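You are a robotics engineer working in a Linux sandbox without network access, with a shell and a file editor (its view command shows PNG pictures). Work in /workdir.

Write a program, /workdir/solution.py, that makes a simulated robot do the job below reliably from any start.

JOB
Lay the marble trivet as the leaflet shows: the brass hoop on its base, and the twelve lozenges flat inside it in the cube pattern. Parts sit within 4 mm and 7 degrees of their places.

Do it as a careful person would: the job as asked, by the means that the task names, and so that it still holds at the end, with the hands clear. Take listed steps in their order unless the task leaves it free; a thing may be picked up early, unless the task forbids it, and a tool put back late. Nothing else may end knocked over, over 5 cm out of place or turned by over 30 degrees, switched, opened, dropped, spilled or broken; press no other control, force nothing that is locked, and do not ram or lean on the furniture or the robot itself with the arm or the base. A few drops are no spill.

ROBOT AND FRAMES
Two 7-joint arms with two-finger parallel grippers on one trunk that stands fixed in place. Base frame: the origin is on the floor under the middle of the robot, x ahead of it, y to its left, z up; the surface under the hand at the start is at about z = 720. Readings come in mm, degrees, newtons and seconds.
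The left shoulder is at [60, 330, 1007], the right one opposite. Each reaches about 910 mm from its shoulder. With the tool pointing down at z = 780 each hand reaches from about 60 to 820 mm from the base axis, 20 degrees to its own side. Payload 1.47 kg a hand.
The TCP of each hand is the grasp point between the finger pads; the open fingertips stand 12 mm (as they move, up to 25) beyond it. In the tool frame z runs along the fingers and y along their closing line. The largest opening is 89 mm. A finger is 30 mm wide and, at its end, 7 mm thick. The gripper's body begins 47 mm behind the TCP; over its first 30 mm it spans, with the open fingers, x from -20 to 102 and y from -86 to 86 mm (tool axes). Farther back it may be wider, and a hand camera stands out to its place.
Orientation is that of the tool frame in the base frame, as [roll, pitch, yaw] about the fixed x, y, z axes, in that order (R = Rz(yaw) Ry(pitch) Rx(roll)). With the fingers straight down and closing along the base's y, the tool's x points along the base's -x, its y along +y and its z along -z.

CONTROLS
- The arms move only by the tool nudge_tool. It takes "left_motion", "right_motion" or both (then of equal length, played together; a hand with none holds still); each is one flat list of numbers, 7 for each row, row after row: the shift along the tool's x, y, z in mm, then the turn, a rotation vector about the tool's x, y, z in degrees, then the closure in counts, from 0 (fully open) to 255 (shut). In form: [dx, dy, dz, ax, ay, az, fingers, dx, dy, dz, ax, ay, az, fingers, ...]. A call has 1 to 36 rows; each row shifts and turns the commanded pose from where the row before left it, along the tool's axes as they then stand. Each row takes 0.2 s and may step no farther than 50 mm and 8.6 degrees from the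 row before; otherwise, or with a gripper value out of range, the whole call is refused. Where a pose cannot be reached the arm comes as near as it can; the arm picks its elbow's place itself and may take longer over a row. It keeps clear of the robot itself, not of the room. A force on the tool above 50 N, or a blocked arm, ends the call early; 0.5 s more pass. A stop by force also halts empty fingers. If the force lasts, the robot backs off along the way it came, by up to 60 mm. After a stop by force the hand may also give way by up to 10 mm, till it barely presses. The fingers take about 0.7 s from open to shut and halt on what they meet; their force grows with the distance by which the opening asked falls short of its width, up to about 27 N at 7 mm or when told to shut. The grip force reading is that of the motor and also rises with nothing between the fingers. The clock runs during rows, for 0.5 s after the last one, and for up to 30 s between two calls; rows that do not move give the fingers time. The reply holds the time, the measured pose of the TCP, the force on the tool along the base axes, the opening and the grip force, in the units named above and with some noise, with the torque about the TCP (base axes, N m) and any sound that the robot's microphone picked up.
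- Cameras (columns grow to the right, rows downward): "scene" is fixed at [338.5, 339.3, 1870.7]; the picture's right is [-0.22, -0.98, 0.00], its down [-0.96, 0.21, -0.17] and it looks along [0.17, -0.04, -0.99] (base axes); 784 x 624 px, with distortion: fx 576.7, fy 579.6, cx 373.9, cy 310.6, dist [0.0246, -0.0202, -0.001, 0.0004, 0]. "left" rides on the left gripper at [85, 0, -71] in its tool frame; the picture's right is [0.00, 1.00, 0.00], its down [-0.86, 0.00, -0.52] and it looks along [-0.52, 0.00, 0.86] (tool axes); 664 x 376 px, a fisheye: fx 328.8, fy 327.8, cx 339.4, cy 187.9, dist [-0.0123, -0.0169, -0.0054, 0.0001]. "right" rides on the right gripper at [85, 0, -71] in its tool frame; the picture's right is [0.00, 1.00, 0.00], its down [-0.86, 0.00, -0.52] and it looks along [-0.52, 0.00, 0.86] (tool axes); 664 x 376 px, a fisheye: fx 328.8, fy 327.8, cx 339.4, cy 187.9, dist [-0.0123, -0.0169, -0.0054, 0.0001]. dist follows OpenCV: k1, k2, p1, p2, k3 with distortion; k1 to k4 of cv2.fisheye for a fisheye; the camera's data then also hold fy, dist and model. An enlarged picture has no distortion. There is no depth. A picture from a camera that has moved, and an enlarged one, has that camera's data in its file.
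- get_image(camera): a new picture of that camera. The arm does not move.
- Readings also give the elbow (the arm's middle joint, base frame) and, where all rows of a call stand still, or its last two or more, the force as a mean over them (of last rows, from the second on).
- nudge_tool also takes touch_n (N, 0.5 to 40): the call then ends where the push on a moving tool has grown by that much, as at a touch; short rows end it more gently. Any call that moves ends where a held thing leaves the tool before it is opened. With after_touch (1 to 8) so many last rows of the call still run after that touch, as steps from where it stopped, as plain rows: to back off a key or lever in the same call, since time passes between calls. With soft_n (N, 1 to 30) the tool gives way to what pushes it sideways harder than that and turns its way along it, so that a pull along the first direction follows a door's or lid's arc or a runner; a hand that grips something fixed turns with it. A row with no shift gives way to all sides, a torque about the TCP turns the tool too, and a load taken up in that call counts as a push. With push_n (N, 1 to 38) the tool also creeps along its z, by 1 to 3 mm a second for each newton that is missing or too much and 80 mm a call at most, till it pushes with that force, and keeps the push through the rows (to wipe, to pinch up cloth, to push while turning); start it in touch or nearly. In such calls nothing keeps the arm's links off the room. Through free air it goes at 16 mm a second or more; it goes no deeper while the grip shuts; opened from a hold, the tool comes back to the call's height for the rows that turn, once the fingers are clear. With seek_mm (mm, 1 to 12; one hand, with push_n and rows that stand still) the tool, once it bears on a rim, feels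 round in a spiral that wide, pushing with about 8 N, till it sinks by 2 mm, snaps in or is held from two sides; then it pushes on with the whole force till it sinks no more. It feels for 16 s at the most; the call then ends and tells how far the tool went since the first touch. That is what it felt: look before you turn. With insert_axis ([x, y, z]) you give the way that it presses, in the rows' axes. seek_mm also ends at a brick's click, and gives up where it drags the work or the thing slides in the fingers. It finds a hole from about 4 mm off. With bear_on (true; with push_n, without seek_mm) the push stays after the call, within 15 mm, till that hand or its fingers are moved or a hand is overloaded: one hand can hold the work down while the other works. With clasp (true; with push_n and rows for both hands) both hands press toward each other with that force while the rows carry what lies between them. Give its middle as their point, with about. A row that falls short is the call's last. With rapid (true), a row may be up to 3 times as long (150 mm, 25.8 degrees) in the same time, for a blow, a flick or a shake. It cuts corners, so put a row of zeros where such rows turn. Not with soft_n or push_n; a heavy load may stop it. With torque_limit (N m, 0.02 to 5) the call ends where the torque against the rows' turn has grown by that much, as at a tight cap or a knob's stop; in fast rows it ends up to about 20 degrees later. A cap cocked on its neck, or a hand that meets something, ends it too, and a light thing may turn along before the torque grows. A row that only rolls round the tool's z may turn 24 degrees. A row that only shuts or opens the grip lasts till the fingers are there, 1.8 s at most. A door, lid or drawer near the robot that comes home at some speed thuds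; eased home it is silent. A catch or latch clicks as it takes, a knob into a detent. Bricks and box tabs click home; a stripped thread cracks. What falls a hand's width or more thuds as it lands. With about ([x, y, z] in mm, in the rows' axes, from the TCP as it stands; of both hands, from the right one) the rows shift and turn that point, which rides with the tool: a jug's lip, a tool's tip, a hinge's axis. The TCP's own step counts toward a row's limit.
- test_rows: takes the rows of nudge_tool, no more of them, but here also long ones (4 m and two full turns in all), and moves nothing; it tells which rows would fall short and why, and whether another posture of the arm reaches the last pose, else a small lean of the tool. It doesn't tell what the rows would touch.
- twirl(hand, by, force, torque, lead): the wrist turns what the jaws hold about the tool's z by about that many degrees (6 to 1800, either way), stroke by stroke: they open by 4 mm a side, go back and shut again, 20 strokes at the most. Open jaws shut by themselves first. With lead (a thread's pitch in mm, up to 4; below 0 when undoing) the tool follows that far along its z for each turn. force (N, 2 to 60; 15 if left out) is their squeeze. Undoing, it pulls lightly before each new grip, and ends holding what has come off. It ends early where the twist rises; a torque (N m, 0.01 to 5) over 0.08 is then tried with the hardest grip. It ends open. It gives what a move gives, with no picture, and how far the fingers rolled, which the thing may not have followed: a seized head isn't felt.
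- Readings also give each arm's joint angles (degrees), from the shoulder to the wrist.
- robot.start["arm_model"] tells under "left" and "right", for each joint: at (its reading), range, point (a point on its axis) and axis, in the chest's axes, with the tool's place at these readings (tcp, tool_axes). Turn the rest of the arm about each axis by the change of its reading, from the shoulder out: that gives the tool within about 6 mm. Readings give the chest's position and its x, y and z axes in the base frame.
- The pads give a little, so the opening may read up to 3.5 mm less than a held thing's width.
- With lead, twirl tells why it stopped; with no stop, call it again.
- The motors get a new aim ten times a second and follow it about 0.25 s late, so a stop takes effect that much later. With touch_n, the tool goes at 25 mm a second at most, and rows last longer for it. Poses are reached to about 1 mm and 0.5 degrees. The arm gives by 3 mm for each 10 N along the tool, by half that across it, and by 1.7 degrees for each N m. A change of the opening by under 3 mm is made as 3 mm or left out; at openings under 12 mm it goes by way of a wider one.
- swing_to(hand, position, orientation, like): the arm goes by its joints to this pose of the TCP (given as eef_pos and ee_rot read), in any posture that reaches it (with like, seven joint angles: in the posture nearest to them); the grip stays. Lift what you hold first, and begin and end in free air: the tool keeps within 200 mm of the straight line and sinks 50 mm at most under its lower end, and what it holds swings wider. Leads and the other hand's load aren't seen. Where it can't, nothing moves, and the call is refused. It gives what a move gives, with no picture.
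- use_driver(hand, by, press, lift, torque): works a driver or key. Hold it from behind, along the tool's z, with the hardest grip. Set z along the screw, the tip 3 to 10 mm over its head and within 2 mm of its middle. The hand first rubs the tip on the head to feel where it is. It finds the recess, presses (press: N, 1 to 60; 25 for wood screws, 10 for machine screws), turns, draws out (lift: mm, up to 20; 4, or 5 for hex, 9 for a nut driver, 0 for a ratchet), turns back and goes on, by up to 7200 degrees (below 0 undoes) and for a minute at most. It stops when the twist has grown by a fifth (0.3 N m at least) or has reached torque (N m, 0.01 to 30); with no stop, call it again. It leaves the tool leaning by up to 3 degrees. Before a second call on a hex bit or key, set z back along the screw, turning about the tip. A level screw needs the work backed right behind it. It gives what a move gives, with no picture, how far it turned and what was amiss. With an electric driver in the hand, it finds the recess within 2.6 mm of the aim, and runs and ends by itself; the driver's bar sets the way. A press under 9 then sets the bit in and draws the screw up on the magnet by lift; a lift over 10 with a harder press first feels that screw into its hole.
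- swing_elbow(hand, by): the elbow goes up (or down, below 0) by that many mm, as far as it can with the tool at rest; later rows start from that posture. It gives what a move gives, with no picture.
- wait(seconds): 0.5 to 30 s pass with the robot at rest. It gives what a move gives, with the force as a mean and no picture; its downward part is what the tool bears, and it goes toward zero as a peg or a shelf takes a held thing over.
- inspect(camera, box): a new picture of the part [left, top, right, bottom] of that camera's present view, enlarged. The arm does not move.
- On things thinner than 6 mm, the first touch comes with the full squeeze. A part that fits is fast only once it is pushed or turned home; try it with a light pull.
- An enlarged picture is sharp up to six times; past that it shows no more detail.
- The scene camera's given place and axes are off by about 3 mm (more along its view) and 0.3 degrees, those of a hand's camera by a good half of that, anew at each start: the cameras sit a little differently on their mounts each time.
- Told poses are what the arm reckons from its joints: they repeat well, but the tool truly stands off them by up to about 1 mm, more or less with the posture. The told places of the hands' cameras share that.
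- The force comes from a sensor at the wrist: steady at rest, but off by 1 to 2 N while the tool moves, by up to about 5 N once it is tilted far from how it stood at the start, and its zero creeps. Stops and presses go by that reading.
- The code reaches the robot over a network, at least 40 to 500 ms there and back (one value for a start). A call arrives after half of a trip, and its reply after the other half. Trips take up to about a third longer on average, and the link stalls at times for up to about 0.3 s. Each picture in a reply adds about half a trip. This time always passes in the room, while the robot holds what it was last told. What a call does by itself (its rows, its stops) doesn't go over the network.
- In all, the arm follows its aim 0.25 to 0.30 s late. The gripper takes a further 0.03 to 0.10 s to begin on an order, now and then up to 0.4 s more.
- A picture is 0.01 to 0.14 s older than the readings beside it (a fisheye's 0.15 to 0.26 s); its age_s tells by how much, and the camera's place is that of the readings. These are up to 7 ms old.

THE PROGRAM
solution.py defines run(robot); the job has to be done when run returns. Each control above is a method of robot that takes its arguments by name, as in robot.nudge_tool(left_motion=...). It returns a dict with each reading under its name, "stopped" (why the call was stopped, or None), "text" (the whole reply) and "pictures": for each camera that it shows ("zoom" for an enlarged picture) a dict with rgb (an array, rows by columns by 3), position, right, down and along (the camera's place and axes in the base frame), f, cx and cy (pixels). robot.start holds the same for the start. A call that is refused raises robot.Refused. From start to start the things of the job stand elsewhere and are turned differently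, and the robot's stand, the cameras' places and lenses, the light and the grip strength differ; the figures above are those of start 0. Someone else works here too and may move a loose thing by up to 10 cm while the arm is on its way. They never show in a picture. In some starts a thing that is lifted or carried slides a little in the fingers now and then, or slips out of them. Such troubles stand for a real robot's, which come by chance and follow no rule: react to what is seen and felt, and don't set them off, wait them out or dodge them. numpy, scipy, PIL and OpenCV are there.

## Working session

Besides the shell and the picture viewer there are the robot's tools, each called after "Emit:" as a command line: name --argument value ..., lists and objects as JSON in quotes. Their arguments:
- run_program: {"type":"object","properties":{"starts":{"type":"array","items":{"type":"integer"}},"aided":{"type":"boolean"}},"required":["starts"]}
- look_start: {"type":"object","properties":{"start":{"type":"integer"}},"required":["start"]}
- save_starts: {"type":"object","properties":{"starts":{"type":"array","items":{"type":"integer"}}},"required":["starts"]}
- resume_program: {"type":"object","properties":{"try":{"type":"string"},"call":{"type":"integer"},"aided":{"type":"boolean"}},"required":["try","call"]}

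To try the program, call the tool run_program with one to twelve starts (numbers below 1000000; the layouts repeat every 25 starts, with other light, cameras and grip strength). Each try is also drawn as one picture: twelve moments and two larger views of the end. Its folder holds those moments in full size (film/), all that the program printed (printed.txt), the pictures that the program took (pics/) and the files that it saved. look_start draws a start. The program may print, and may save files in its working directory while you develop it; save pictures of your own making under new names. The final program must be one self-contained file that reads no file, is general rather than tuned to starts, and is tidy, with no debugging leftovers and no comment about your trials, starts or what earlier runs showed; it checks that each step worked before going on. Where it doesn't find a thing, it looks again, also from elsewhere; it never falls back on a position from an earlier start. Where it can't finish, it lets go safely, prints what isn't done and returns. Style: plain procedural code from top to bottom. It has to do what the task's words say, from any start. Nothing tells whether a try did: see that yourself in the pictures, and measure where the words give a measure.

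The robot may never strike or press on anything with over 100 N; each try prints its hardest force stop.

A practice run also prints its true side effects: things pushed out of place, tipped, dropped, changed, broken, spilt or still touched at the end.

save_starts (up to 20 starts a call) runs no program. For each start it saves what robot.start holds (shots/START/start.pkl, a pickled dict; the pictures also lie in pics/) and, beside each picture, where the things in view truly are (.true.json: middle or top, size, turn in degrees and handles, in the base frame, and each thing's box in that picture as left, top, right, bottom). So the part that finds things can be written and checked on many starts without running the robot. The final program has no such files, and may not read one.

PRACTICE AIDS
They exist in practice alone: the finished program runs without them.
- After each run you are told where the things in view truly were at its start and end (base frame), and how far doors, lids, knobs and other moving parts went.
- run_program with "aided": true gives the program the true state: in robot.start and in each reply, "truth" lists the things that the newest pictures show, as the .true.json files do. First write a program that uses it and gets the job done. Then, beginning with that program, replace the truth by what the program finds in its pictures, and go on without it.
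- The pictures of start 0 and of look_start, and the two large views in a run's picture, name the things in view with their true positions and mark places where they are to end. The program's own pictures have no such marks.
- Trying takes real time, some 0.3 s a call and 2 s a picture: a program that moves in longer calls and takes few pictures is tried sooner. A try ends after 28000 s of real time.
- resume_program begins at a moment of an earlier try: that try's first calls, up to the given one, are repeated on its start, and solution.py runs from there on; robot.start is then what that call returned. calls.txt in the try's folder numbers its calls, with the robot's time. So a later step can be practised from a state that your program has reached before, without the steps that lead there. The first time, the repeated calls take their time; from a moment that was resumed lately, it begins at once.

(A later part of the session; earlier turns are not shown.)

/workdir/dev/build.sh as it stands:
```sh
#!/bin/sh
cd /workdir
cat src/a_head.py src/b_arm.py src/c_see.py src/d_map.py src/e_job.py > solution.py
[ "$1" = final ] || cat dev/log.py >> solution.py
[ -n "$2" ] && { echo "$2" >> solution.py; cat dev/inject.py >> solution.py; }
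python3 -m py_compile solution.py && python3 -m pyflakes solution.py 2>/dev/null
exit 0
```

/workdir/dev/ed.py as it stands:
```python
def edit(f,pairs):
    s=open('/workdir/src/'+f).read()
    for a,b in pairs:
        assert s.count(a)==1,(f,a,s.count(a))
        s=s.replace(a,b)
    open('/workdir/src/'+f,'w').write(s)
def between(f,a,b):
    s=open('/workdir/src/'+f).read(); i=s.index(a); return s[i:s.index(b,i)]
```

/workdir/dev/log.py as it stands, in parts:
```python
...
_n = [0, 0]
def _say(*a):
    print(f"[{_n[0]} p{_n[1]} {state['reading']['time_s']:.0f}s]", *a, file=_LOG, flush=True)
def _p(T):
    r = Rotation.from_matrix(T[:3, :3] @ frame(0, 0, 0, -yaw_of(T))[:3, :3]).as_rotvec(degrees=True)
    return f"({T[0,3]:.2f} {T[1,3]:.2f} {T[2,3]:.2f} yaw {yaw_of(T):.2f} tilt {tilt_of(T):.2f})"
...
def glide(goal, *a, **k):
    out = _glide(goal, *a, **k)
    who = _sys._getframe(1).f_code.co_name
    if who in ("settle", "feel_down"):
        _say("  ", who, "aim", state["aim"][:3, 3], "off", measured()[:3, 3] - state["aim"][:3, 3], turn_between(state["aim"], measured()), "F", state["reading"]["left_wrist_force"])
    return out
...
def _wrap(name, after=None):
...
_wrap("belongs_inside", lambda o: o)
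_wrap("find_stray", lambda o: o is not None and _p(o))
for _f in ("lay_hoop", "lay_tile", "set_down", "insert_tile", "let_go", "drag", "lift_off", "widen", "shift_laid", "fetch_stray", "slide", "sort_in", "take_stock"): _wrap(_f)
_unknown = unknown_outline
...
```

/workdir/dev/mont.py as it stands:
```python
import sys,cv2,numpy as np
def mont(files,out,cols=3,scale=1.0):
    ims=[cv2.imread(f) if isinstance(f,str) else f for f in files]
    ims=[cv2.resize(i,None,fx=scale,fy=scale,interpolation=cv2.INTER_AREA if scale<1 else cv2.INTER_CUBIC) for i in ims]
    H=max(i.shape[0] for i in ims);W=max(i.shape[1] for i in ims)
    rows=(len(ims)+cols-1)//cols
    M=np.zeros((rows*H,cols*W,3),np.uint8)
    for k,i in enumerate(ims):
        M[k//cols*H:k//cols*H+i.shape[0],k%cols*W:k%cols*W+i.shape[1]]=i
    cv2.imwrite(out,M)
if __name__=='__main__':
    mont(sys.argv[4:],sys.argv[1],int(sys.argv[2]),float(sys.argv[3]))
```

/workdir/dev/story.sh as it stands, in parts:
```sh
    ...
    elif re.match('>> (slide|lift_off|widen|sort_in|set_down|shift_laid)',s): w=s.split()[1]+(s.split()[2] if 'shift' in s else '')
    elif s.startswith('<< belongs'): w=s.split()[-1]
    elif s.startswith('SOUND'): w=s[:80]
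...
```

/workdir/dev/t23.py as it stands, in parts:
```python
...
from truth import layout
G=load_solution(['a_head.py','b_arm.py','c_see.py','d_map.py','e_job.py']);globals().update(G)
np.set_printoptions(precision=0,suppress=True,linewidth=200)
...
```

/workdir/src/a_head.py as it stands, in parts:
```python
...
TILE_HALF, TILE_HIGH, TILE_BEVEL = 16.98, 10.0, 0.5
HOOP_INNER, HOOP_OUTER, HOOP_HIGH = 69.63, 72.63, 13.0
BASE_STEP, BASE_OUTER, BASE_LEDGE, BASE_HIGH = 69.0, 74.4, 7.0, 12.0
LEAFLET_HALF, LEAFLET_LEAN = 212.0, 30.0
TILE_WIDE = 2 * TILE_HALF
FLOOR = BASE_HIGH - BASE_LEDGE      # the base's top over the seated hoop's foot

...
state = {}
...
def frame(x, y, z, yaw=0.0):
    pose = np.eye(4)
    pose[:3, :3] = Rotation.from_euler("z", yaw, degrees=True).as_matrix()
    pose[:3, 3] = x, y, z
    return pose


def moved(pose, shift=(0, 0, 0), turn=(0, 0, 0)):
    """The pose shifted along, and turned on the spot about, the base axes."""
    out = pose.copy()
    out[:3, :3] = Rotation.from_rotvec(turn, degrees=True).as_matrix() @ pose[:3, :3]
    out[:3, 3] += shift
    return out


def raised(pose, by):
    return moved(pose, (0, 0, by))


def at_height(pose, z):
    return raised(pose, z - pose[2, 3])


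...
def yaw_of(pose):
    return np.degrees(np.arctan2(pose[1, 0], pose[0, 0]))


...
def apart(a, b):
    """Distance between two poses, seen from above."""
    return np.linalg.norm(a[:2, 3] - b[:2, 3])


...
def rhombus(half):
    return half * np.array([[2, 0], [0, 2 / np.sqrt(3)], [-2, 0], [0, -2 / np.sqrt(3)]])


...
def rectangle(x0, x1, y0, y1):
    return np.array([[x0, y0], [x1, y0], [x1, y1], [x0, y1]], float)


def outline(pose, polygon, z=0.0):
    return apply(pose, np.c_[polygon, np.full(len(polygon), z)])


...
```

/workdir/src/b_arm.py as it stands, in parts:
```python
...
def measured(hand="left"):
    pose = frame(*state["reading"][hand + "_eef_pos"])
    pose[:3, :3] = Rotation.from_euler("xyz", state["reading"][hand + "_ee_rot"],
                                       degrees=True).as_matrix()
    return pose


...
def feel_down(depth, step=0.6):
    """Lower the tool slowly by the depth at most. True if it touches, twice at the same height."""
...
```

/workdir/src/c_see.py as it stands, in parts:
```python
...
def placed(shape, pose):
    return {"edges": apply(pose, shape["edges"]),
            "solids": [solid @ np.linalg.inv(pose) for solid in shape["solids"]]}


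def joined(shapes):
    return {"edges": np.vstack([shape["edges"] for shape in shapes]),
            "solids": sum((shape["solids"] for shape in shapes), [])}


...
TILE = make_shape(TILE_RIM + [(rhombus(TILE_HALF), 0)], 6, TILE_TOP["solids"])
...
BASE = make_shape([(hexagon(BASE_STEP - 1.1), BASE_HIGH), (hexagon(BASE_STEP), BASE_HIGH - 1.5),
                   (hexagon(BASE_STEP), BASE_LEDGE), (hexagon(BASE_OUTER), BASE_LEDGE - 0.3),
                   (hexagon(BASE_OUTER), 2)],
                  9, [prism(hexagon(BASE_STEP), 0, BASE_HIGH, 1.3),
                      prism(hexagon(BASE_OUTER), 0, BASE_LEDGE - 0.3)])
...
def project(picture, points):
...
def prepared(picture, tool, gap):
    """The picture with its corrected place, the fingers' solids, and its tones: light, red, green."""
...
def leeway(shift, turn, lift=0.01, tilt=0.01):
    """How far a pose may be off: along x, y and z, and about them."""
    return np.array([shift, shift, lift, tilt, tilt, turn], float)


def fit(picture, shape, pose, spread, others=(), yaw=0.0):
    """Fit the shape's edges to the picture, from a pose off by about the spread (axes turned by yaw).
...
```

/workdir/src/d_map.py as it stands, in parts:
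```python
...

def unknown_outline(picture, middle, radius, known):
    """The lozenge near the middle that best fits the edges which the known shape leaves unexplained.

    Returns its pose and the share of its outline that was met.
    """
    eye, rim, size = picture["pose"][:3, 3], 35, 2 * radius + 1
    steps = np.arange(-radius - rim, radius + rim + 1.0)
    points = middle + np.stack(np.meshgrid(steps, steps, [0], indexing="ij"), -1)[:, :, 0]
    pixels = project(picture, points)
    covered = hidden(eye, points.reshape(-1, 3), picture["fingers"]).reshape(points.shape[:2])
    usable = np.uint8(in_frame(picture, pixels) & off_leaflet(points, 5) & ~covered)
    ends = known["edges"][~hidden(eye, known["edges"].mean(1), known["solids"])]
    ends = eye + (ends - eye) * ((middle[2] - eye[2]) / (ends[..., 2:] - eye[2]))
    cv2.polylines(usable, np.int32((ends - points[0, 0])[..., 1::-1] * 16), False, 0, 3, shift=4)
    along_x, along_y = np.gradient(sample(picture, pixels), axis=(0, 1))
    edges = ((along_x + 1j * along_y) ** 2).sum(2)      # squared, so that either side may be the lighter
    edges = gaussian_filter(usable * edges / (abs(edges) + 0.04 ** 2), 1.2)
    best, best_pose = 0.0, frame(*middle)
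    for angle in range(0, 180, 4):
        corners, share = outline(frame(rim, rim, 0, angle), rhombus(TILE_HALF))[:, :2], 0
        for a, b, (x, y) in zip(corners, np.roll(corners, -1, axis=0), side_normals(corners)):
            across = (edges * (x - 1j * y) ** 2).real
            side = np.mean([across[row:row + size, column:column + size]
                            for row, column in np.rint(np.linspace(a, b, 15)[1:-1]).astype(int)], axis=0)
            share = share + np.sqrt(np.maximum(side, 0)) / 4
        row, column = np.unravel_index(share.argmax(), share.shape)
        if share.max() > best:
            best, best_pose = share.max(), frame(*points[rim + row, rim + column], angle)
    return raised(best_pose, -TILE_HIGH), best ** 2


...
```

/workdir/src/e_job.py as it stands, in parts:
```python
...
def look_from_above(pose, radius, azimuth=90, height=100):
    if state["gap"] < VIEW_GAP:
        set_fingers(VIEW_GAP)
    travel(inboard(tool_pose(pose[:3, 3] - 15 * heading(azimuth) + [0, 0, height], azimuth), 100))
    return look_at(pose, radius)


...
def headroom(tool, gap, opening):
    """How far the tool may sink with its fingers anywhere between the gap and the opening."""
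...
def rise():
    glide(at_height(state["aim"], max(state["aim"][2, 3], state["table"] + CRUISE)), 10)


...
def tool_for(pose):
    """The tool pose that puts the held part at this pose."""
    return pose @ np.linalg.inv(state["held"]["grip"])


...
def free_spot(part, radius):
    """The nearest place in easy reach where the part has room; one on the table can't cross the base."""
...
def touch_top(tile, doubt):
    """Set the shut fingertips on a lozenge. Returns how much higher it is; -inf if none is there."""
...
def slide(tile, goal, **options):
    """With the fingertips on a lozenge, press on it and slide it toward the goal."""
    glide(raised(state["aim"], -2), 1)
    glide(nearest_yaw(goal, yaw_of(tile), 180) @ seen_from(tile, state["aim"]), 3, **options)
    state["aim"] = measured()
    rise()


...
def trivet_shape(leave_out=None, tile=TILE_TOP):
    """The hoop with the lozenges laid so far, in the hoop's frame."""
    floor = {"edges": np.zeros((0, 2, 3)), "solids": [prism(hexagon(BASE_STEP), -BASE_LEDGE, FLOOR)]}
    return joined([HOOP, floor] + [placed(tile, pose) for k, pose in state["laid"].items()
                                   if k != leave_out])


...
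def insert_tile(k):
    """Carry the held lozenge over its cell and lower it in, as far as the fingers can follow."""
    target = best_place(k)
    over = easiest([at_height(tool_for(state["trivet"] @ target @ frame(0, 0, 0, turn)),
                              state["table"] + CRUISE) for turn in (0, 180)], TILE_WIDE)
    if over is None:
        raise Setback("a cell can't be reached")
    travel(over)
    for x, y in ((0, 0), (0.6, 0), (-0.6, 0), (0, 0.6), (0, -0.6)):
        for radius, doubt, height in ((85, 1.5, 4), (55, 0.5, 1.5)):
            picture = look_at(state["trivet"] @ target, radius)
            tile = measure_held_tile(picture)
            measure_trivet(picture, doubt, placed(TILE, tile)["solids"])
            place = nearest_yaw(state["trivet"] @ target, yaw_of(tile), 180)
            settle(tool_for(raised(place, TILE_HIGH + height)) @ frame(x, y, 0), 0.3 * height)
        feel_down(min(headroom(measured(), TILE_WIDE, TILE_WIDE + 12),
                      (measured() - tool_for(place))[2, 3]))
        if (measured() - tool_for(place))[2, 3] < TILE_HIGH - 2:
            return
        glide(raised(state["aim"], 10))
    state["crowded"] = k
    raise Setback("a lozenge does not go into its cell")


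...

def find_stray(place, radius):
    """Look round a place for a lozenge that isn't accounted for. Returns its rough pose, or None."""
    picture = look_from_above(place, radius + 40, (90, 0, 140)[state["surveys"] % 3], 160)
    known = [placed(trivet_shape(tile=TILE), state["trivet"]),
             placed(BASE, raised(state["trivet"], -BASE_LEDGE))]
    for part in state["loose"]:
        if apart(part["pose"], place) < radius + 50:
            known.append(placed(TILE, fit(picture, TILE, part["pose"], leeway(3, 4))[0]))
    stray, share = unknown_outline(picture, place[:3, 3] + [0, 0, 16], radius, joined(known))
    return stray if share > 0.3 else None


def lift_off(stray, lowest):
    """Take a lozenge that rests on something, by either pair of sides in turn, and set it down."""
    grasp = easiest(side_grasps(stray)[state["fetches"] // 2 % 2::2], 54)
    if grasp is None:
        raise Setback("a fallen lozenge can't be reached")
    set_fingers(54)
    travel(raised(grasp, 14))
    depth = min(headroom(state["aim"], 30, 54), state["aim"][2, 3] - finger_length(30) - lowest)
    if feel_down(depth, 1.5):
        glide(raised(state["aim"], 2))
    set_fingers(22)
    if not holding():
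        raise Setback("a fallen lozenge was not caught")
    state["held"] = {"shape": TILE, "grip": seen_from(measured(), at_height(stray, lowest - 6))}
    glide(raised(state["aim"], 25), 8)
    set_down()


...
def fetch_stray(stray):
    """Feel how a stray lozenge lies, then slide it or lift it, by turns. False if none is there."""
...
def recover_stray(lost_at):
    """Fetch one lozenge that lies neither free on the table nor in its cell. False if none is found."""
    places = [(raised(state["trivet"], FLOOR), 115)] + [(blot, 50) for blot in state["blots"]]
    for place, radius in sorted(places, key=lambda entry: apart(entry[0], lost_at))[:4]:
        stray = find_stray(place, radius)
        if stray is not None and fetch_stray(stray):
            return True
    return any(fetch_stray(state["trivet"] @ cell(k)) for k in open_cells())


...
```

```bash
cd /workdir && awk '/insert_tile 10/{f=1} f{c++} c>60 && c<100{print}' runs/026_start121/log.txt | cut -c1-190 | grep -v "settle aim\|measure_laid"; python3 - <<'P'
import glob
for r in ['027_start210','027_start211','028_start205','028_start213']:
    C=sorted(glob.glob(f'runs/{r}/pics/*_zoom.png')+glob.glob(f'runs/{r}/pics/*_left.png'),key=lambda c:int(c.split('/')[-1].split('_')[0]))
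    print(r,len(C),[i for i,c in enumerate(C) if 'left' in c])
P
```

```text
[713 p87 922s]    feel_down aim [657.6  298.83 772.2 ] off [-0.5   0.97  0.  ] [-0.04  0.14  0.13] F [-0.5, -0.5, 0.3]
[713 p87 922s] << touch_top 6.08
[714 p87 924s] >> lift_off (657.60 298.83 737.76 yaw 60.07 tilt 0.00) 738.5641957619101
[718 p87 931s]    feel_down aim [657.6  298.83 767.05] off [ 0.2  -0.33 -0.35] [-0.1   0.1  -0.07] F [0.1, -0.5, -0.2]
[719 p87 933s] SETBACK in lift_off a fallen lozenge was not caught
[719 p87 933s] SETBACK in fetch_stray a fallen lozenge was not caught
[719 p87 933s] SETBACK in take_stock a fallen lozenge was not caught
[719 p87 933s] >> take_stock
[721 p87 935s] >> survey
[740 p91 957s] << survey ('(804.00 376.00 719.68 yaw 2.00 tilt 0.00)', '(605.17 328.80 719.69 yaw 29.94 tilt 0.01)', '(608.00 326.00 719.68 yaw 28.00 tilt 0.00)', 'b798,12', [])
[745 p92 966s] fit measure_trivet TRIV (604.79 328.80 726.70 yaw -90.06 tilt 0.01) d [-0.81  0.03  0.02] [-0.01  0.01 -0.13] share 0.50
[745 p92 966s] >> find_stray (604.79 328.80 731.68 yaw -90.06 tilt 0.00) 115
[749 p93 972s] unknown (558.79 365.80 737.68 yaw 64.00 tilt 0.00) 0.2
[749 p93 972s] << find_stray False
[749 p93 972s] >> fetch_stray (656.72 298.74 731.68 yaw 59.94 tilt 0.00)
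[749 p93 972s] >> touch_top (656.72 298.74 731.68 yaw 59.94 tilt 0.00) 20.0
[752 p93 981s] STOP nudge_tool stopped in row 19 (left hand): the force on the tool changed by as much as was asked; the commanded pose now l [0.3, -0.4, 0.1]
[752 p93 981s]    feel_down aim [656.72 298.74 765.7 ] off [-0.02  0.06  0.  ] [ 0.22 -0.01 -0.04] F [0.3, -0.4, 0.1]
[753 p93 982s] STOP nudge_tool stopped in row 3 (left hand): the force on the tool changed by as much as was asked; the commanded pose now li [0.1, -0.5, 0.3]
[753 p93 982s]    feel_down aim [656.72 298.74 765.7 ] off [0.08 0.06 0.  ] [ 0.22 -0.01 -0.04] F [0.1, -0.5, 0.3]
[753 p93 982s] << touch_top -0.42
[754 p93 983s] >> sort_in (656.72 298.74 731.68 yaw 59.94 tilt 0.00)
[759 p94 989s] fit sort_in TOP (656.03 299.13 731.68 yaw 59.32 tilt 0.00) d [-0.69  0.39  0.  ] [-0.   -0.   -0.62] share 0.77
[759 p94 989s] >> belongs_inside (656.03 299.13 731.68 yaw 59.32 tilt 0.00)
[759 p94 989s] << belongs_inside True
[759 p94 989s] >> shift_laid 6 (30.00 17.32 5.00 yaw 30.00 tilt 0.00)
[759 p94 989s] >> drag (619.54 300.23 731.68 yaw -59.78 tilt 0.00) (622.08 298.78 731.68 yaw -60.06 tilt 0.00)
027_start210 83 [0, 1, 2, 3, 4, 59, 60, 61, 62, 65, 66, 67, 68, 73, 74, 75, 76]
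027_start211 98 [0, 1, 2, 3, 4, 60, 61, 62, 63, 66, 67, 68, 69, 74, 75, 76, 77, 82, 83, 84, 85, 88, 89, 90, 91]
028_start205 83 [0, 1, 2, 3, 4, 59, 60, 61, 62, 65, 66, 67, 68, 73, 74, 75, 76]
028_start213 89 [0, 1, 2, 3, 4, 70, 71, 72, 73, 76, 77, 78, 79, 83, 84, 85, 86]
```

```bash
cd /workdir && python3 - <<'P'
import sys,glob,cv2
sys.path.insert(0,'dev')
from mont import mont
ims=[]
for r,ks in [('027_start210',[55,58,63,69]),('027_start211',[56,59,64,70]),('028_start205',[55,58,63,69]),('028_start213',[66,69,74,80])]:
    C=sorted(glob.glob(f'runs/{r}/pics/*_zoom.png')+glob.glob(f'runs/{r}/pics/*_left.png'),key=lambda c:int(c.split('/')[-1].split('_')[0]))
    ims+=[cv2.resize(cv2.convertScaleAbs(cv2.imread(C[k]),alpha=1.3),(664,664)) for k in ks]
mont(ims,'dev/a.png',4,0.55)
P
```

```text
(no output)
```

View /workdir/dev/a.png

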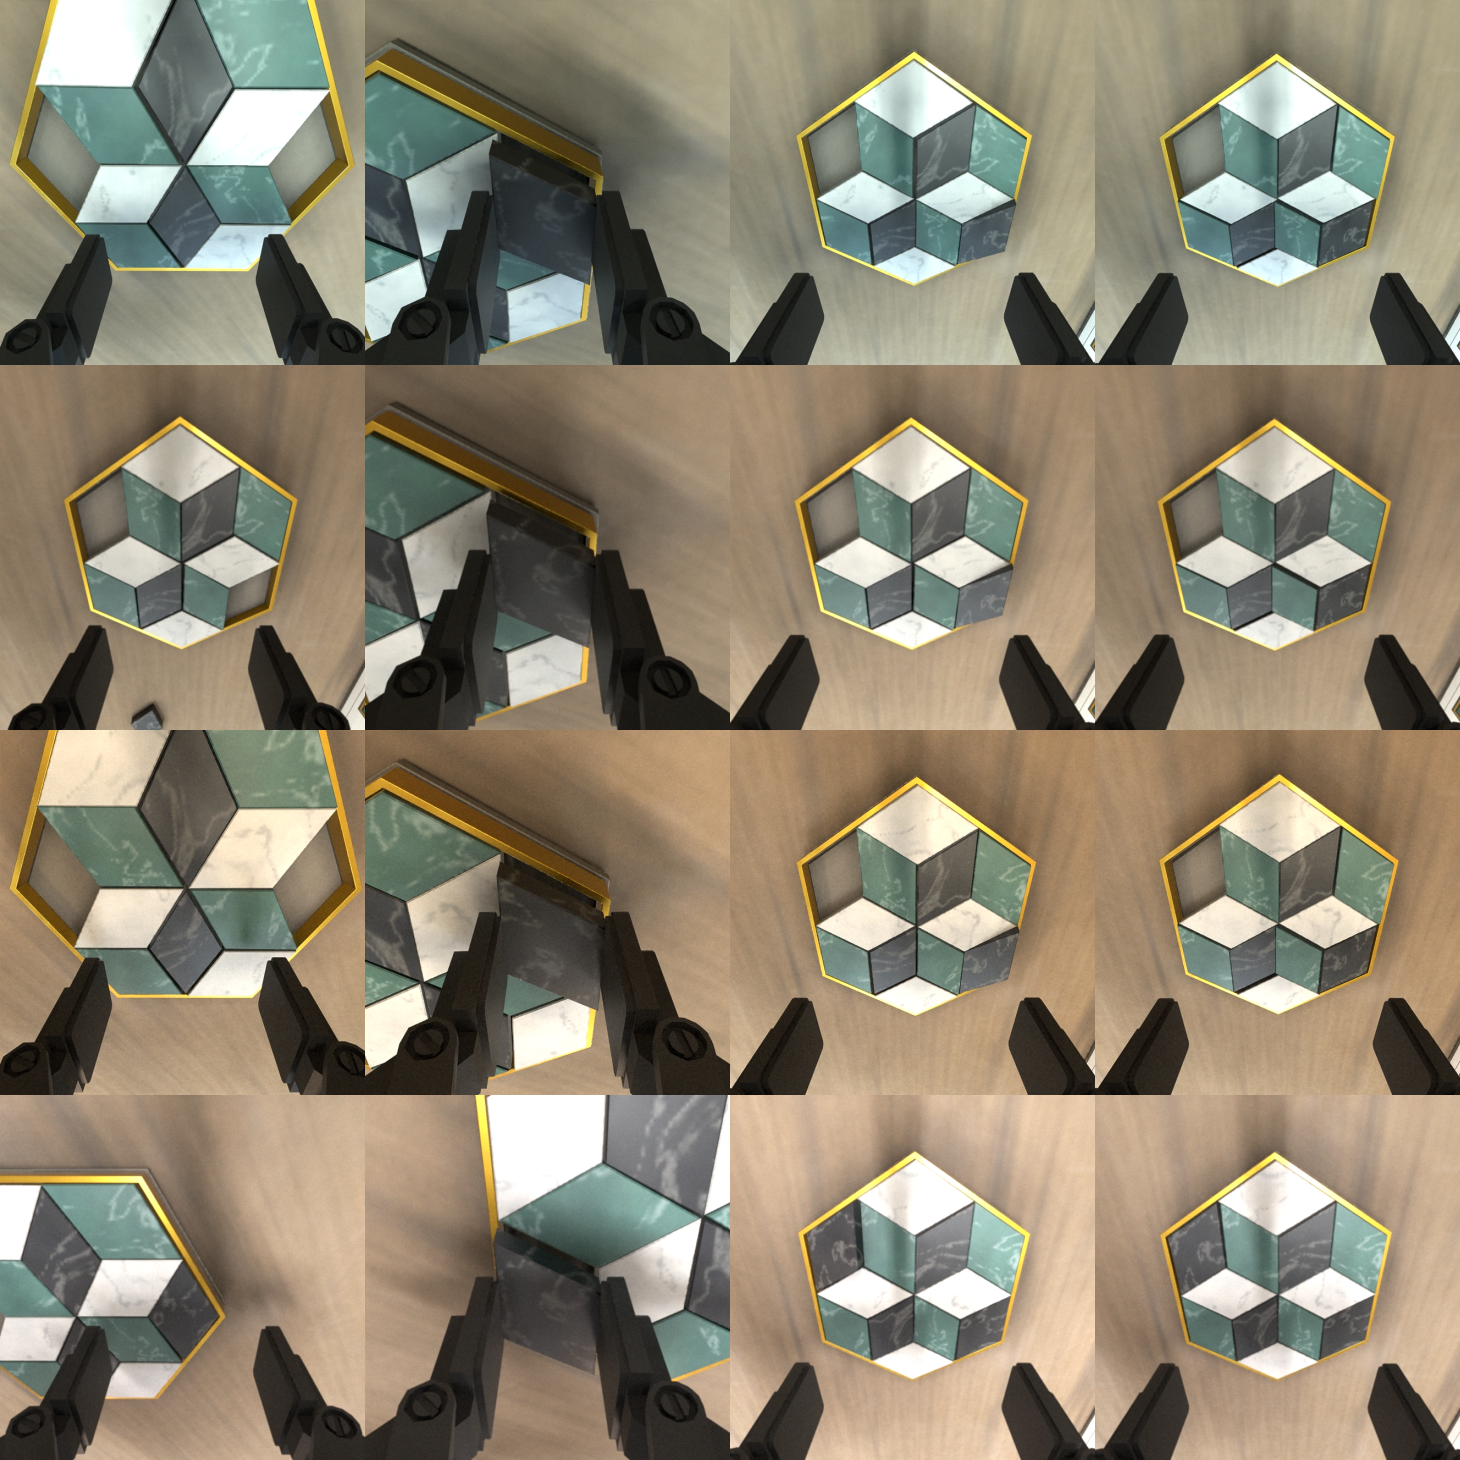

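```bash
cd /workdir && cp -r src src_v3 && cat dev/inject.py && cat dev/ed.py && ls runs/*/strays.pkl | wc -l && cat runs/028_start223/pics/245_zoom.json && grep -l strays.pkl dev/*.py
```

```text
# ---- development: drop parts on purpose to practise the recovery
_rng = np.random.default_rng(int(abs(hash(str(state.get("x", 0)))) % 1) + SEED)
_insert = insert_tile
_done = set()
def insert_tile(k):
    global _rng
    if not _done: _rng = np.random.default_rng(SEED + int(state["robot"].start["left_eef_pos"][0] * 10))
    _done.add(-1)
    if k in PLAN and k not in _done:
        _done.add(k)
        kind = PLAN[k] if isinstance(PLAN[k], str) else _rng.choice(PLAN[k])
        if kind == "offset":
            global best_place
            _b = best_place
            n = [j for j in range(8, 12) if apart(cell(j), cell(k)) < 36][0]
            side = heading(90) * np.sign((cell(n) - cell(k))[1, 3])
            best_place = lambda k: moved(_b(k), heading(60) * np.sign(side[1]) * 1.8)
            _say("INJECT offset", n)
            try: return _insert(k)
            finally: best_place = _b
        near = [p["pose"] for p in state["loose"] if distance_out(p["pose"]) < 650]
        if kind == "tile" and not near: kind = "trivet"
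        place = state["trivet"] @ cell(k)
        way = heading(_rng.uniform(0, 360))
        if kind == "cell": place = moved(place, way * _rng.uniform(1.5, 7), (0, 0, _rng.normal() * 4))
        if kind == "trivet": place = moved(frame(*state["trivet"][:3, 3], yaw_of(place)), way * 95 * _rng.uniform() ** .5, (0, 0, _rng.normal() * 25))
        if kind == "tile": place = moved(frame(*near[_rng.integers(len(near))][:3, 3], _rng.uniform(0, 180)), way * _rng.uniform(8, 40))
        over = easiest([at_height(tool_for(place @ frame(0, 0, 0, t)), state["table"] + CRUISE) for t in (0, 180)], TILE_WIDE)
        if over is not None:
            travel(over)
            _say("INJECT", kind, _p(place))
            set_fingers(44); state["held"] = None
            raise Setback("injected " + kind)
    return _insert(k)

if "HOOPS" in globals():
    _mh = measure_held_hoop
    _count = [0, 0]
    def measure_held_hoop(picture):
        out = _mh(picture)
        rng = np.random.default_rng(SEED + _count[0] + int(state["robot"].start["left_eef_pos"][0] * 10))
        if _count[0] < len(HOOPS):
            kind = HOOPS[_count[0]]; _count[0] += 1
            far = {"cock": rng.uniform(3, 12), "part": rng.uniform(25, 110), "tiles": rng.uniform(150, 220)}[kind]
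            place = moved(state["base"], far * heading(rng.uniform(100, 260)))
            over = easiest([tool_for(place @ frame(0, 0, BASE_HIGH + 40, t + rng.normal() * 4)) for t in range(0, 360, 60)], 3)
            travel(over, 170)
            _say("INJECT hoop", kind, _p(place))
            set_fingers(15); state["held"] = None
            raise Setback("injected hoop " + kind)
        return out
if "STOP_AT" in globals():
    _lt = lay_tile
    def lay_tile():
        if len(state["laid"]) >= STOP_AT:
            raise KeyboardInterrupt
        _lt()
    _dj = do_the_job
    def do_the_job():
        try:
            return _dj()
        except KeyboardInterrupt:
            return False
if "BASES" in globals():
    _th = take_hoop
    _bases = list(BASES)
    def take_hoop():
        _th()
        if _bases:
            d, a = _bases.pop(0)
            state["base"] = moved(state["base"], d * heading(a), (0, 0, d / 5))
            _say("INJECT base", d, a)
def edit(f,pairs):
    s=open('/workdir/src/'+f).read()
    for a,b in pairs:
        assert s.count(a)==1,(f,a,s.count(a))
        s=s.replace(a,b)
    open('/workdir/src/'+f,'w').write(s)
def between(f,a,b):
    s=open('/workdir/src/'+f).read(); i=s.index(a); return s[i:s.index(b,i)]
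32
{"position": [581.1, 555.0, 949.7], "right": [0.6439, 0.7651, -0.005], "down": [0.6574, -0.5499, 0.5152], "along": [0.3915, -0.3349, -0.8571], "f": 636.7, "cx": 321.6, "cy": 519.0, "age_s": 0.235}dev/log.py
```

```bash
cd /workdir && python3 - <<'P'
exec(open('dev/ed.py').read())
edit('d_map.py',[
('''def unknown_outline(picture, middle, radius, known):
    """The lozenge near the middle that best fits the edges which the known shape leaves unexplained.

    Returns its pose and the share of its outline that was met.
    """''','''def unknown_outline(picture, middle, radius, known, face):
    """Where near the middle a level face best fits the edges that the known shape leaves unexplained.

    Returns its pose and the share of its outline that was met.
    """'''),
('outline(frame(rim, rim, 0, angle), rhombus(TILE_HALF))[:, :2], 0','outline(frame(rim, rim, 0, angle), face)[:, :2], 0'),
('return raised(best_pose, -TILE_HIGH), best ** 2','return best_pose, best ** 2'),
])
P
cat src/a_head.py src/b_arm.py src/c_see.py src/d_map.py src/e_job.py > dev/sol_t.py
cat > dev/t30.py <<'P'
import sys,glob,json,pickle,cv2,numpy as np
sys.path.insert(0,'/workdir/dev')
import sol_t as S
from multiprocessing import Pool
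S.state['camera error']=np.zeros(3)
SIDE=S.rectangle(-19.6,19.6,-5,5)
def pics(run):
    return sorted(glob.glob(f'{run}/pics/*_zoom.png')+glob.glob(f'{run}/pics/*_left.png'),key=lambda c:int(c.split('/')[-1].split('_')[0]))
def load(f):
    p=json.load(open(f[:-4]+'.json')); p['rgb']=cv2.imread(f)[:,:,::-1].copy()
    return S.prepared(p,S.frame(0,0,5000),70)
def one(a):
    run,s=a
    C=pics(run); p=load(C[s['pic']]); p['pose']=s['cam']; p['fingers']=s['fingers']
    x=800 if abs(s['middle'][0]-655)>3 else 850
    S.state['leaflet']=S.frame(x,310,720)
    f=S.unknown_outline(p,s['middle'],s['radius'],s['known'],S.rhombus(S.TILE_HALF))
    u=S.unknown_outline(p,s['middle']+[0,0,18],s['radius'],s['known'],SIDE)
    return run.split('/')[-1],s['pic'],s['radius'],round(f[1],2),round(u[1],2),round(S.apart(f[0],u[0]))
if __name__=='__main__':
    J=[]
    for f in sorted(glob.glob('/workdir/runs/*/strays.pkl')):
        try: L=pickle.load(open(f,'rb'))
        except Exception as e: continue
        J+=[(f[:-11],s) for s in L]
    print(len(J))
    with Pool(4) as P: R=P.map(one,J)
    for r in sorted(R,key=lambda r:r[3]): print(r[0][-11:],*r[1:],end=' | ')
P
nproc; timeout 500 python3 dev/t30.py
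```

```text
2
66multiprocessing.pool.RemoteTraceback: 
"""
Traceback (most recent call last):
  File "/workdir/dev/t30.py", line 17, in one
    f=S.unknown_outline(p,s['middle'],s['radius'],s['known'],S.rhombus(S.TILE_HALF))
                                      ~^^^^^^^^^^
KeyError: 'radius'
"""

The above exception was the direct cause of the following exception:

Traceback (most recent call last):
  File "/workdir/dev/t30.py", line 27, in <module>
    with Pool(4) as P: R=P.map(one,J)
                         ~~~~~^^^^^^^
KeyError: 'radius'
```

```bash
cd /workdir && sed -i "s/J+=\[(f\[:-11\],s) for s in L\]/J+=[(f[:-11],s) for s in L if 'radius' in s]/; s/Pool(4)/Pool(2)/" dev/t30.py && timeout 500 python3 dev/t30.py
cat > dev/t31.py <<'P'
import sys; sys.path.insert(0,'/workdir/dev')
from t30 import *
run='/workdir/runs/028_start223'
S.state['leaflet']=S.frame(802,264,720)
C=pics(run); n=0
for i,f in enumerate(C):
    if 'zoom' not in f or i<28: continue
    p=load(f); c=S.project(p,np.array([627,512,737.]))
    if np.abs(c-np.array(p['rgb'].shape[1::-1])/2).max()>110: continue
    black=S.fit(p,S.TILE,S.frame(673,492,720,-79),S.leeway(3,4))[0]
    known=S.joined([S.placed(S.TILE,black),S.placed(S.HOOP,S.frame(605,330,727,30)),S.placed(S.BASE,S.frame(605,330,720,30))])
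    m=np.array([630,515,736.])
    a=S.unknown_outline(p,m,50,known,S.rhombus(S.TILE_HALF)); u=S.unknown_outline(p,m+[0,0,18],50,known,SIDE)
    print(i,'flat',round(a[1],2),'side',round(u[1],2),u[0][:2,3],round(S.yaw_of(u[0])))
    n+=1
    if n>8: break
P
echo; python3 dev/t31.py
```

```text
44
023_start13 161 115 0.15 0.13 10 | 023_start13 126 115 0.17 0.34 144 | 26_start121 87 115 0.18 0.13 10 | 26_start121 93 115 0.2 0.12 121 | 023_start13 167 115 0.22 0.15 75 | 26_start121 37 115 0.22 0.19 119 | 26_start104 34 115 0.23 0.41 42 | 023_start24 147 115 0.24 0.17 21 | 26_start104 28 115 0.25 0.4 48 | 26_start119 53 115 0.27 0.51 97 | 023_start13 181 115 0.3 0.35 11 | 023_start24 93 115 0.31 0.27 41 | 023_start13 187 115 0.33 0.24 4 | 020_start24 66 50 0.35 0.16 28 | 023_start24 99 115 0.4 0.2 20 | 023_start24 105 115 0.4 0.25 23 | 023_start24 162 115 0.41 0.18 11 | 019_start12 31 50 0.44 0.27 17 | 019_start12 19 50 0.45 0.26 28 | 019_start12 25 50 0.46 0.24 13 | 023_start13 82 115 0.48 0.26 31 | 26_start104 52 50 0.48 0.3 30 | 023_start13 64 50 0.51 0.29 27 | 020_start24 41 50 0.52 0.21 17 | 26_start106 20 115 0.54 0.36 137 | 023_start24 71 50 0.56 0.23 7 | 020_start24 72 50 0.59 0.19 13 | 020_start24 90 50 0.59 0.19 11 | 26_start121 38 50 0.6 0.28 5 | 020_start24 84 50 0.61 0.22 18 | 020_start24 102 50 0.61 0.22 18 | 023_start13 88 115 0.62 0.3 225 | 023_start13 127 50 0.62 0.29 26 | 023_start24 65 50 0.62 0.2 21 | 26_start121 30 115 0.65 0.29 21 | 019_start5 38 115 0.68 0.29 174 | 26_start104 46 50 0.68 0.35 28 | 020_start24 47 50 0.69 0.26 17 | 020_start24 19 115 0.7 0.47 174 | 023_start24 20 115 0.7 0.47 176 | 023_start13 26 115 0.71 0.26 29 | 023_start24 47 115 0.71 0.29 20 | 019_start12 56 115 0.72 0.53 135 | 26_start103 52 50 0.72 0.3 19 | 
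29 flat 0.23 side 0.35 [632. 519.] 52
36 flat 0.2 side 0.37 [631. 519.] 52
50 flat 0.23 side 0.36 [632. 519.] 52
57 flat 0.21 side 0.36 [631. 519.] 52
73 flat 0.23 side 0.36 [632. 519.] 52
80 flat 0.19 side 0.36 [632. 520.] 52
92 flat 0.23 side 0.35 [632. 519.] 52
99 flat 0.2 side 0.36 [632. 520.] 52
111 flat 0.23 side 0.35 [632. 519.] 52
```

```bash
cd /workdir && python3 - <<'P'
exec(open('dev/ed.py').read())
edit('e_job.py',[
(between('e_job.py','def find_stray(','def lift_off('),'''def find_strays(place, radius):
    """Look round a place for a lozenge that isn't accounted for.

    Returns the rough pose of one that seems to lie there and of one that seems to stand on a side.
    """
    picture = look_from_above(place, radius + 40, (90, 0, 140)[state["surveys"] % 3], 160)
    known = [placed(trivet_shape(tile=TILE), state["trivet"]),
             placed(BASE, raised(state["trivet"], -BASE_LEDGE))]
    for part in state["loose"]:
        if apart(part["pose"], place) < radius + 50:
            known.append(placed(TILE, fit(picture, TILE, part["pose"], leeway(3, 4))[0]))
    side = rectangle(-TILE_SIDE / 2, TILE_SIDE / 2, -TILE_HIGH / 2, TILE_HIGH / 2)
    strays = []
    for face, z, least in ((rhombus(TILE_HALF), 16, 0.3), (side, TILE_WIDE, 0.2)):
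        stray, share = unknown_outline(picture, place[:3, 3] + [0, 0, z], radius, joined(known), face)
        strays.append(stray if share > least else None)
    return strays


def lay_flat(stray):
    """Feel for a lozenge that stands on a side, and draw its top over to where it has room.

    False if none is there.
    """
    inside = apart(stray, state["trivet"]) < HOOP_INNER
    top = at_height(stray, state["table"] + BASE_HIGH * inside + TILE_WIDE - TILE_HIGH)
    if touch_top(top, 14) == -np.inf:
        rise()
        return False
    room = state["trivet"] if inside else free_spot(stray, 34)
    slide(top, min((top @ frame(0, way, 0) for way in (35, -35)), key=lambda goal: apart(goal, room)))
    return True


'''),
('''        stray = find_stray(place, radius)
        if stray is not None and fetch_stray(stray):
            return True
''','''        lying, standing = find_strays(place, radius)
        if lying is not None and fetch_stray(lying) or standing is not None and lay_flat(standing):
            return True
'''),
('''def insert_tile(k):
    """Carry the held lozenge over its cell and lower it in, as far as the fingers can follow."""''',
'''def lower_tile(place):
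    """Lower the held lozenge as far as the fingers can follow; where it meets the hoop, ease it inward.

    True if it went in.
    """
    seated, inward = tool_for(place), np.r_[(state["trivet"] - place)[:2, 3], 0]
    for attempt in range(3):
        depth = min(headroom(measured(), TILE_WIDE, TILE_WIDE + 12), (measured() - seated)[2, 3])
        if not feel_down(depth) or (measured() - seated)[2, 3] < HOOP_HIGH - FLOOR - 2:
            return True
        if (measured() - seated)[2, 3] > TILE_HIGH - 1.2:
            break
        glide(moved(raised(state["aim"], 0.8), 0.8 * inward / np.linalg.norm(inward)))
    return False


def insert_tile(k):
    """Carry the held lozenge over its cell, line it up and lower it in."""'''),
('''        feel_down(min(headroom(measured(), TILE_WIDE, TILE_WIDE + 12),
                      (measured() - tool_for(place))[2, 3]))
        if (measured() - tool_for(place))[2, 3] < TILE_HIGH - 2:
            return
''','''        if lower_tile(place):
            return
'''),
])
edit('a_head.py',[('TILE_WIDE = 2 * TILE_HALF\n','TILE_WIDE, TILE_SIDE = 2 * TILE_HALF, 4 * TILE_HALF / np.sqrt(3)\n')])
s=open('dev/log.py').read()
s=s.replace('''_wrap("find_stray", lambda o: o is not None and _p(o))''','''_wrap("find_strays", lambda o: [x is not None and _p(x) for x in o])
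_wrap("lay_flat", lambda o: o)
_lower = lower_tile
def lower_tile(place):
    n = _n[0]
    out = _lower(place)
    _say("lowered", out, "calls", _n[0] - n, "foot", (measured() - tool_for(place))[:3, 3])
    return out''')
s=s.replace('def unknown_outline(picture, middle, radius, known):\n    out = _unknown(picture, middle, radius, known)','def unknown_outline(picture, middle, radius, known, face):\n    out = _unknown(picture, middle, radius, known, face)')
open('dev/log.py','w').write(s)
P
python3 - <<'P'
# how often, and how high, did the lowering touch in run 026 / 025
import re,glob
for f in sorted(glob.glob('/workdir/runs/02[56]_*/log.txt')):
    L=open(f).read().split('\n'); out=[]; k=None
    for i,l in enumerate(L):
        m=re.search(r'>> insert_tile (\d+)',l)
        if m: k=m.group(1)
        if '>> let_go' in l or 'SETBACK' in l: k=None
        m=re.search(r'fit measure_trivet TRIV \(\S+ \S+ (\S+)',l)
        if m: z=float(m.group(1))+5
        m=re.search(r'feel_down aim \[\s*\S+\s+\S+\s+(\S+?)\s*\]',l)
        if m and k is not None and 'STOP' in L[i-1]: out.append(f'{k}:{float(m.group(1))-z-30:.1f}')
    print(f[14:-8],' '.join(out))
P
```

```text
025_start100 2:0.5
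025_start101 0:2.3 2:0.0 3:0.1 4:7.3 4:7.3 9:4.6 10:7.5 10:7.6 11:6.1
025_start102 1:2.5 3:0.2 4:7.5 7:4.5 8:8.6
025_start107 2:0.6 2:0.6 4:7.2 4:6.9 9:4.6 11:4.5
025_start108 4:7.7 5:4.4
025_start109 1:2.5 3:0.6 4:7.3 9:4.5 10:8.0 11:7.9 11:7.8
026_start103 0:7.1 2:-0.1 3:0.6 6:4.6 10:7.8 11:8.3 11:8.1
026_start104 6:9.9 8:9.9 8:9.6 8:10.0 8:9.9 10:7.9 10:7.7
026_start106 0:2.7 3:0.4 3:0.4 8:4.7 9:9.2
026_start112 1:2.3 3:0.2 8:4.6
026_start119 0:2.4 2:0.3 9:4.7
026_start121 1:2.5 3:0.6 9:4.7 10:7.8 10:7.8 11:8.1 11:8.1
026_start122 1:2.6 8:9.8 8:9.8 8:9.9 8:9.9 8:8.9 8:8.6 11:4.6
026_start125 1:2.6 2:0.6 8:7.3 10:8.9 10:7.9 10:7.8
```

```bash
cd /workdir && dev/build.sh dev && python3 - <<'P'
s=open('dev/story.sh').read()
s=s.replace("    elif s.startswith('<< belongs')","    elif s.startswith('lowered') and (not s.startswith('lowered True') or int(s.split()[3])>3): w='L'+s.split()[1][0]+s.split()[3]\n    elif s.startswith('<< lay_flat'): w='lay_flat='+s.split()[-1]\n    elif s.startswith('<< belongs')")
open('dev/story.sh','w').write(s)
P
```

```text
(no output)
```

Emit:
run_program --starts '[223,210,205]' --aided false

```text
start 223: the program ran to its end; ended at 910 s after 709 calls; force stops 0; side effects: none; picture: runs/029_start223/film.png
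truly, at the start (base frame, mm): brass hoop middle [528.0, 601.0, 726.0], turned 161.0 degrees; marble lozenge middle [460.0, 280.0, 725.0], turned -102.0 degrees; marble lozenge middle [419.0, 176.0, 725.0], turned 176.0 degrees; marble lozenge middle [692.0, -30.0, 725.0], turned -39.0 degrees; marble lozenge middle [511.0, 61.0, 725.0], turned 124.0 degrees; marble lozenge middle [424.0, 451.0, 725.0], turned 99.0 degrees; marble lozenge middle [673.0, 492.0, 725.0], turned -79.0 degrees; marble lozenge middle [381.0, 29.0, 725.0], turned -89.0 degrees; marble lozenge middle [747.0, 321.0, 725.0], turned -66.0 degrees; marble lozenge middle [521.0, 161.0, 725.0], turned -74.0 degrees; marble lozenge middle [785.0, 642.0, 725.0], turned -143.0 degrees; marble lozenge middle [604.0, 165.0, 725.0], turned -1.0 degrees; marble lozenge middle [564.0, -69.0, 725.0], turned 92.0 degrees; trivet base middle [605.0, 330.0, 726.0], turned -90.0 degrees
truly, at the end (base frame, mm): brass hoop middle [605.0, 330.0, 733.0], turned 150.0 degrees; marble lozenge middle [657.0, 361.0, 737.0], turned -59.0 degrees; marble lozenge middle [607.0, 270.0, 737.0], turned 179.0 degrees; marble lozenge middle [553.0, 361.0, 737.0], turned 60.0 degrees; marble lozenge middle [623.0, 300.0, 737.0], turned 119.0 degrees; marble lozenge middle [606.0, 390.0, 737.0], turned 0.0 degrees; marble lozenge middle [658.0, 301.0, 737.0], turned -121.0 degrees; marble lozenge middle [571.0, 331.0, 737.0], turned 0.0 degrees; marble lozenge middle [623.0, 360.0, 737.0], turned -120.0 degrees; marble lozenge middle [553.0, 300.0, 737.0], turned -59.0 degrees; marble lozenge middle [641.0, 331.0, 737.0], turned 180.0 degrees; marble lozenge middle [588.0, 301.0, 737.0], turned 59.0 degrees; marble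 lozenge middle [589.0, 360.0, 737.0], turned 120.0 degrees; trivet base middle [605.0, 330.0, 726.0], turned -90.0 degrees; leaflet middle [891.0, 264.0, 853.0], turned -90.0 degrees
Setback: stopped (left hand): the held thing left the tool; the commanded pose is now the measured one
Setback: stopped in row 1 (left hand): the held thing left the tool; the commanded pose is now the measured one
The trivet is laid.

start 210: the program ran to its end; ended at 826 s after 660 calls; force stops 0; side effects: none; picture: runs/029_start210/film.png
truly, at the start (base frame, mm): brass hoop middle [461.0, 590.0, 726.0], turned 18.0 degrees; marble lozenge middle [787.0, -28.0, 725.0], turned -136.0 degrees; marble lozenge middle [571.0, 104.0, 725.0], turned -113.0 degrees; marble lozenge middle [380.0, -12.0, 725.0], turned -118.0 degrees; marble lozenge middle [454.0, 420.0, 725.0], turned -17.0 degrees; marble lozenge middle [700.0, 189.0, 725.0], turned -5.0 degrees; marble lozenge middle [732.0, 472.0, 725.0], turned -68.0 degrees; marble lozenge middle [608.0, -19.0, 725.0], turned -56.0 degrees; marble lozenge middle [732.0, 318.0, 725.0], turned -65.0 degrees; marble lozenge middle [704.0, 19.0, 725.0], turned -97.0 degrees; marble lozenge middle [640.0, 503.0, 725.0], turned 173.0 degrees; marble lozenge middle [368.0, 337.0, 725.0], turned -110.0 degrees; marble lozenge middle [523.0, -4.0, 725.0], turned -88.0 degrees; trivet base middle [605.0, 330.0, 726.0], turned -90.0 degrees
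truly, at the end (base frame, mm): brass hoop middle [606.0, 330.0, 733.0], turned -30.0 degrees; marble lozenge middle [589.0, 361.0, 737.0], turned -60.0 degrees; marble lozenge middle [641.0, 331.0, 737.0], turned -179.0 degrees; marble lozenge middle [555.0, 361.0, 737.0], turned -121.0 degrees; marble lozenge middle [658.0, 360.0, 737.0], turned -60.0 degrees; marble lozenge middle [606.0, 391.0, 737.0], turned 0.0 degrees; marble lozenge middle [589.0, 300.0, 737.0], turned -121.0 degrees; marble lozenge middle [572.0, 330.0, 737.0], turned 0.0 degrees; marble lozenge middle [623.0, 360.0, 737.0], turned -119.0 degrees; marble lozenge middle [554.0, 300.0, 737.0], turned -61.0 degrees; marble lozenge middle [607.0, 270.0, 737.0], turned 180.0 degrees; marble lozenge middle [658.0, 302.0, 737.0], turned -119.0 degrees; marble lozenge middle [624.0, 300.0, 737.0], turned -60.0 degrees; trivet base middle [605.0, 330.0, 726.0], turned -90.0 degrees; leaflet middle [889.0, 310.0, 853.0], turned -90.0 degrees
The trivet is laid.

start 205: the program ran to its end; ended at 845 s after 637 calls; force stops 0; side effects: none; picture: runs/029_start205/film.png
truly, at the start (base frame, mm): brass hoop middle [594.0, 522.0, 726.0], turned 85.0 degrees; marble lozenge middle [418.0, 125.0, 725.0], turned 110.0 degrees; marble lozenge middle [451.0, 243.0, 725.0], turned -110.0 degrees; marble lozenge middle [648.0, -5.0, 725.0], turned -20.0 degrees; marble lozenge middle [412.0, 422.0, 725.0], turned 82.0 degrees; marble lozenge middle [411.0, 9.0, 725.0], turned 102.0 degrees; marble lozenge middle [735.0, 453.0, 725.0], turned 122.0 degrees; marble lozenge middle [532.0, -20.0, 725.0], turned -167.0 degrees; marble lozenge middle [723.0, 278.0, 725.0],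 turned -98.0 degrees; marble lozenge middle [502.0, 116.0, 725.0], turned 64.0 degrees; marble lozenge middle [838.0, 611.0, 725.0], turned 126.0 degrees; marble lozenge middle [717.0, 140.0, 725.0], turned 119.0 degrees; marble lozenge middle [774.0, 39.0, 725.0], turned 18.0 degrees; trivet base middle [605.0, 330.0, 726.0], turned -90.0 degrees
truly, at the end (base frame, mm): brass hoop middle [605.0, 330.0, 733.0], turned 90.0 degrees; marble lozenge middle [622.0, 300.0, 737.0], turned 119.0 degrees; marble lozenge middle [606.0, 390.0, 737.0], turned 180.0 degrees; marble lozenge middle [553.0, 360.0, 737.0], turned 60.0 degrees; marble lozenge middle [658.0, 361.0, 737.0], turned 120.0 degrees; marble lozenge middle [572.0, 331.0, 737.0], turned 179.0 degrees; marble lozenge middle [588.0, 300.0, 737.0], turned 59.0 degrees; marble lozenge middle [604.0, 270.0, 737.0], turned -180.0 degrees; marble lozenge middle [623.0, 360.0, 737.0], turned -121.0 degrees; marble lozenge middle [553.0, 300.0, 737.0], turned 120.0 degrees; marble lozenge middle [640.0, 331.0, 737.0], turned -180.0 degrees; marble lozenge middle [658.0, 300.0, 737.0], turned 60.0 degrees; marble lozenge middle [588.0, 361.0, 737.0], turned 120.0 degrees; trivet base middle [605.0, 330.0, 726.0], turned -90.0 degrees; leaflet middle [887.0, 311.0, 853.0], turned -89.0 degrees
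The trivet is laid.
```

```bash
cd /workdir && for r in 029_start223 029_start210 029_start205; do echo "== $r"; dev/story.sh $r; done; grep -h "lowered" runs/029_*/log.txt | cut -c1-90
```

```text
== 029_start223
S12 I0 I1 set_down I2 
p23 SETBACK  : SLIP; the comm S10 I2 I3 I4 LT4 I5 I6 I7 I8 I9 I10 
p63 SETBACK  in row 1 : SLIP; S1 p69?0.2 p69?0.15 fetch (657 300 731 60) h=-0.3 sort_in True S1 set_down I11
== 029_start210
S12 I0 I1 I2 I3 I4 set_down I5 I6 shift_laid6 slide slide set_down I7 LT5 I8 LT5 I9 I10 LT7 I11
== 029_start205
S12 I0 I1 slide set_down I2 I3 I4 I5 I6 set_down I7 I8 I9 shift_laid5 slide I10 shift_laid6 slide I11
[104 p16 140s] lowered True calls 1 foot [ 0.61 -0.2   3.51]
[152 p20 200s] lowered True calls 1 foot [-0.31  0.12  1.94]
[227 p25 310s] lowered True calls 1 foot [0.15 0.53 0.22]
[269 p29 364s] lowered True calls 1 foot [-0.05 -0.41  0.22]
[314 p33 417s] lowered True calls 2 foot [-0.49  0.34  5.37]
[358 p37 469s] lowered True calls 1 foot [-0.86  1.14  5.04]
[389 p41 512s] lowered True calls 1 foot [-0.26 -0.28  5.06]
[438 p46 581s] lowered True calls 1 foot [-0.85  0.22  4.55]
[470 p50 622s] lowered True calls 1 foot [-0.4  -0.04  4.05]
[501 p54 664s] lowered True calls 1 foot [-0.01 -0.41  5.14]
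[563 p59 744s] lowered True calls 1 foot [-0.12 -0.36  3.2 ]
[619 p64 820s] lowered True calls 1 foot [-0.56 -0.36  4.34]
[101 p16 136s] lowered True calls 3 foot [0.2  0.09 3.96]
[139 p20 180s] lowered True calls 1 foot [-0.07 -0.12  2.32]
[182 p24 231s] lowered True calls 1 foot [0.26 0.26 0.21]
[216 p28 277s] lowered True calls 1 foot [ 0.42 -0.16  0.26]
[265 p32 332s] lowered True calls 1 foot [-0.43  0.39  4.68]
[319 p37 406s] lowered True calls 1 foot [-0.27 -0.2   5.  ]
[365 p41 459s] lowered True calls 2 foot [0.18 0.13 4.39]
[459 p47 587s] lowered True calls 5 foot [ 0.85 -0.14  4.73]
[504 p51 640s] lowered True calls 5 foot [-1.02 -1.23  4.58]
[550 p55 693s] lowered True calls 1 foot [-0.34  0.17  4.3 ]
[603 p59 756s] lowered True calls 7 foot [-1.52  1.01  4.42]
[642 p63 802s] lowered True calls 1 foot [0.2  0.81 4.01]
[107 p16 146s] lowered True calls 2 foot [0.18 0.31 3.65]
[147 p20 195s] lowered True calls 1 foot [ 0.03 -0.16  2.09]
[239 p31 321s] lowered True calls 1 foot [-0.14 -0.51 -0.05]
[275 p35 370s] lowered True calls 1 foot [ 0.49  0.41 -0.01]
[308 p39 413s] lowered True calls 4 foot [-0.93 -0.44  4.96]
[354 p43 467s] lowered True calls 1 foot [ 0.83 -0.14  4.46]
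[407 p47 526s] lowered True calls 1 foot [-0.17 -0.84  4.07]
[448 p51 578s] lowered True calls 1 foot [-0.19 -0.02  4.03]
[488 p55 629s] lowered True calls 1 foot [-0.15 -0.04  4.33]
[532 p59 683s] lowered True calls 2 foot [-0.18  0.59  4.54]
[691 p79 886s] lowered True calls 2 foot [-0.48 -0.4   4.14]
```

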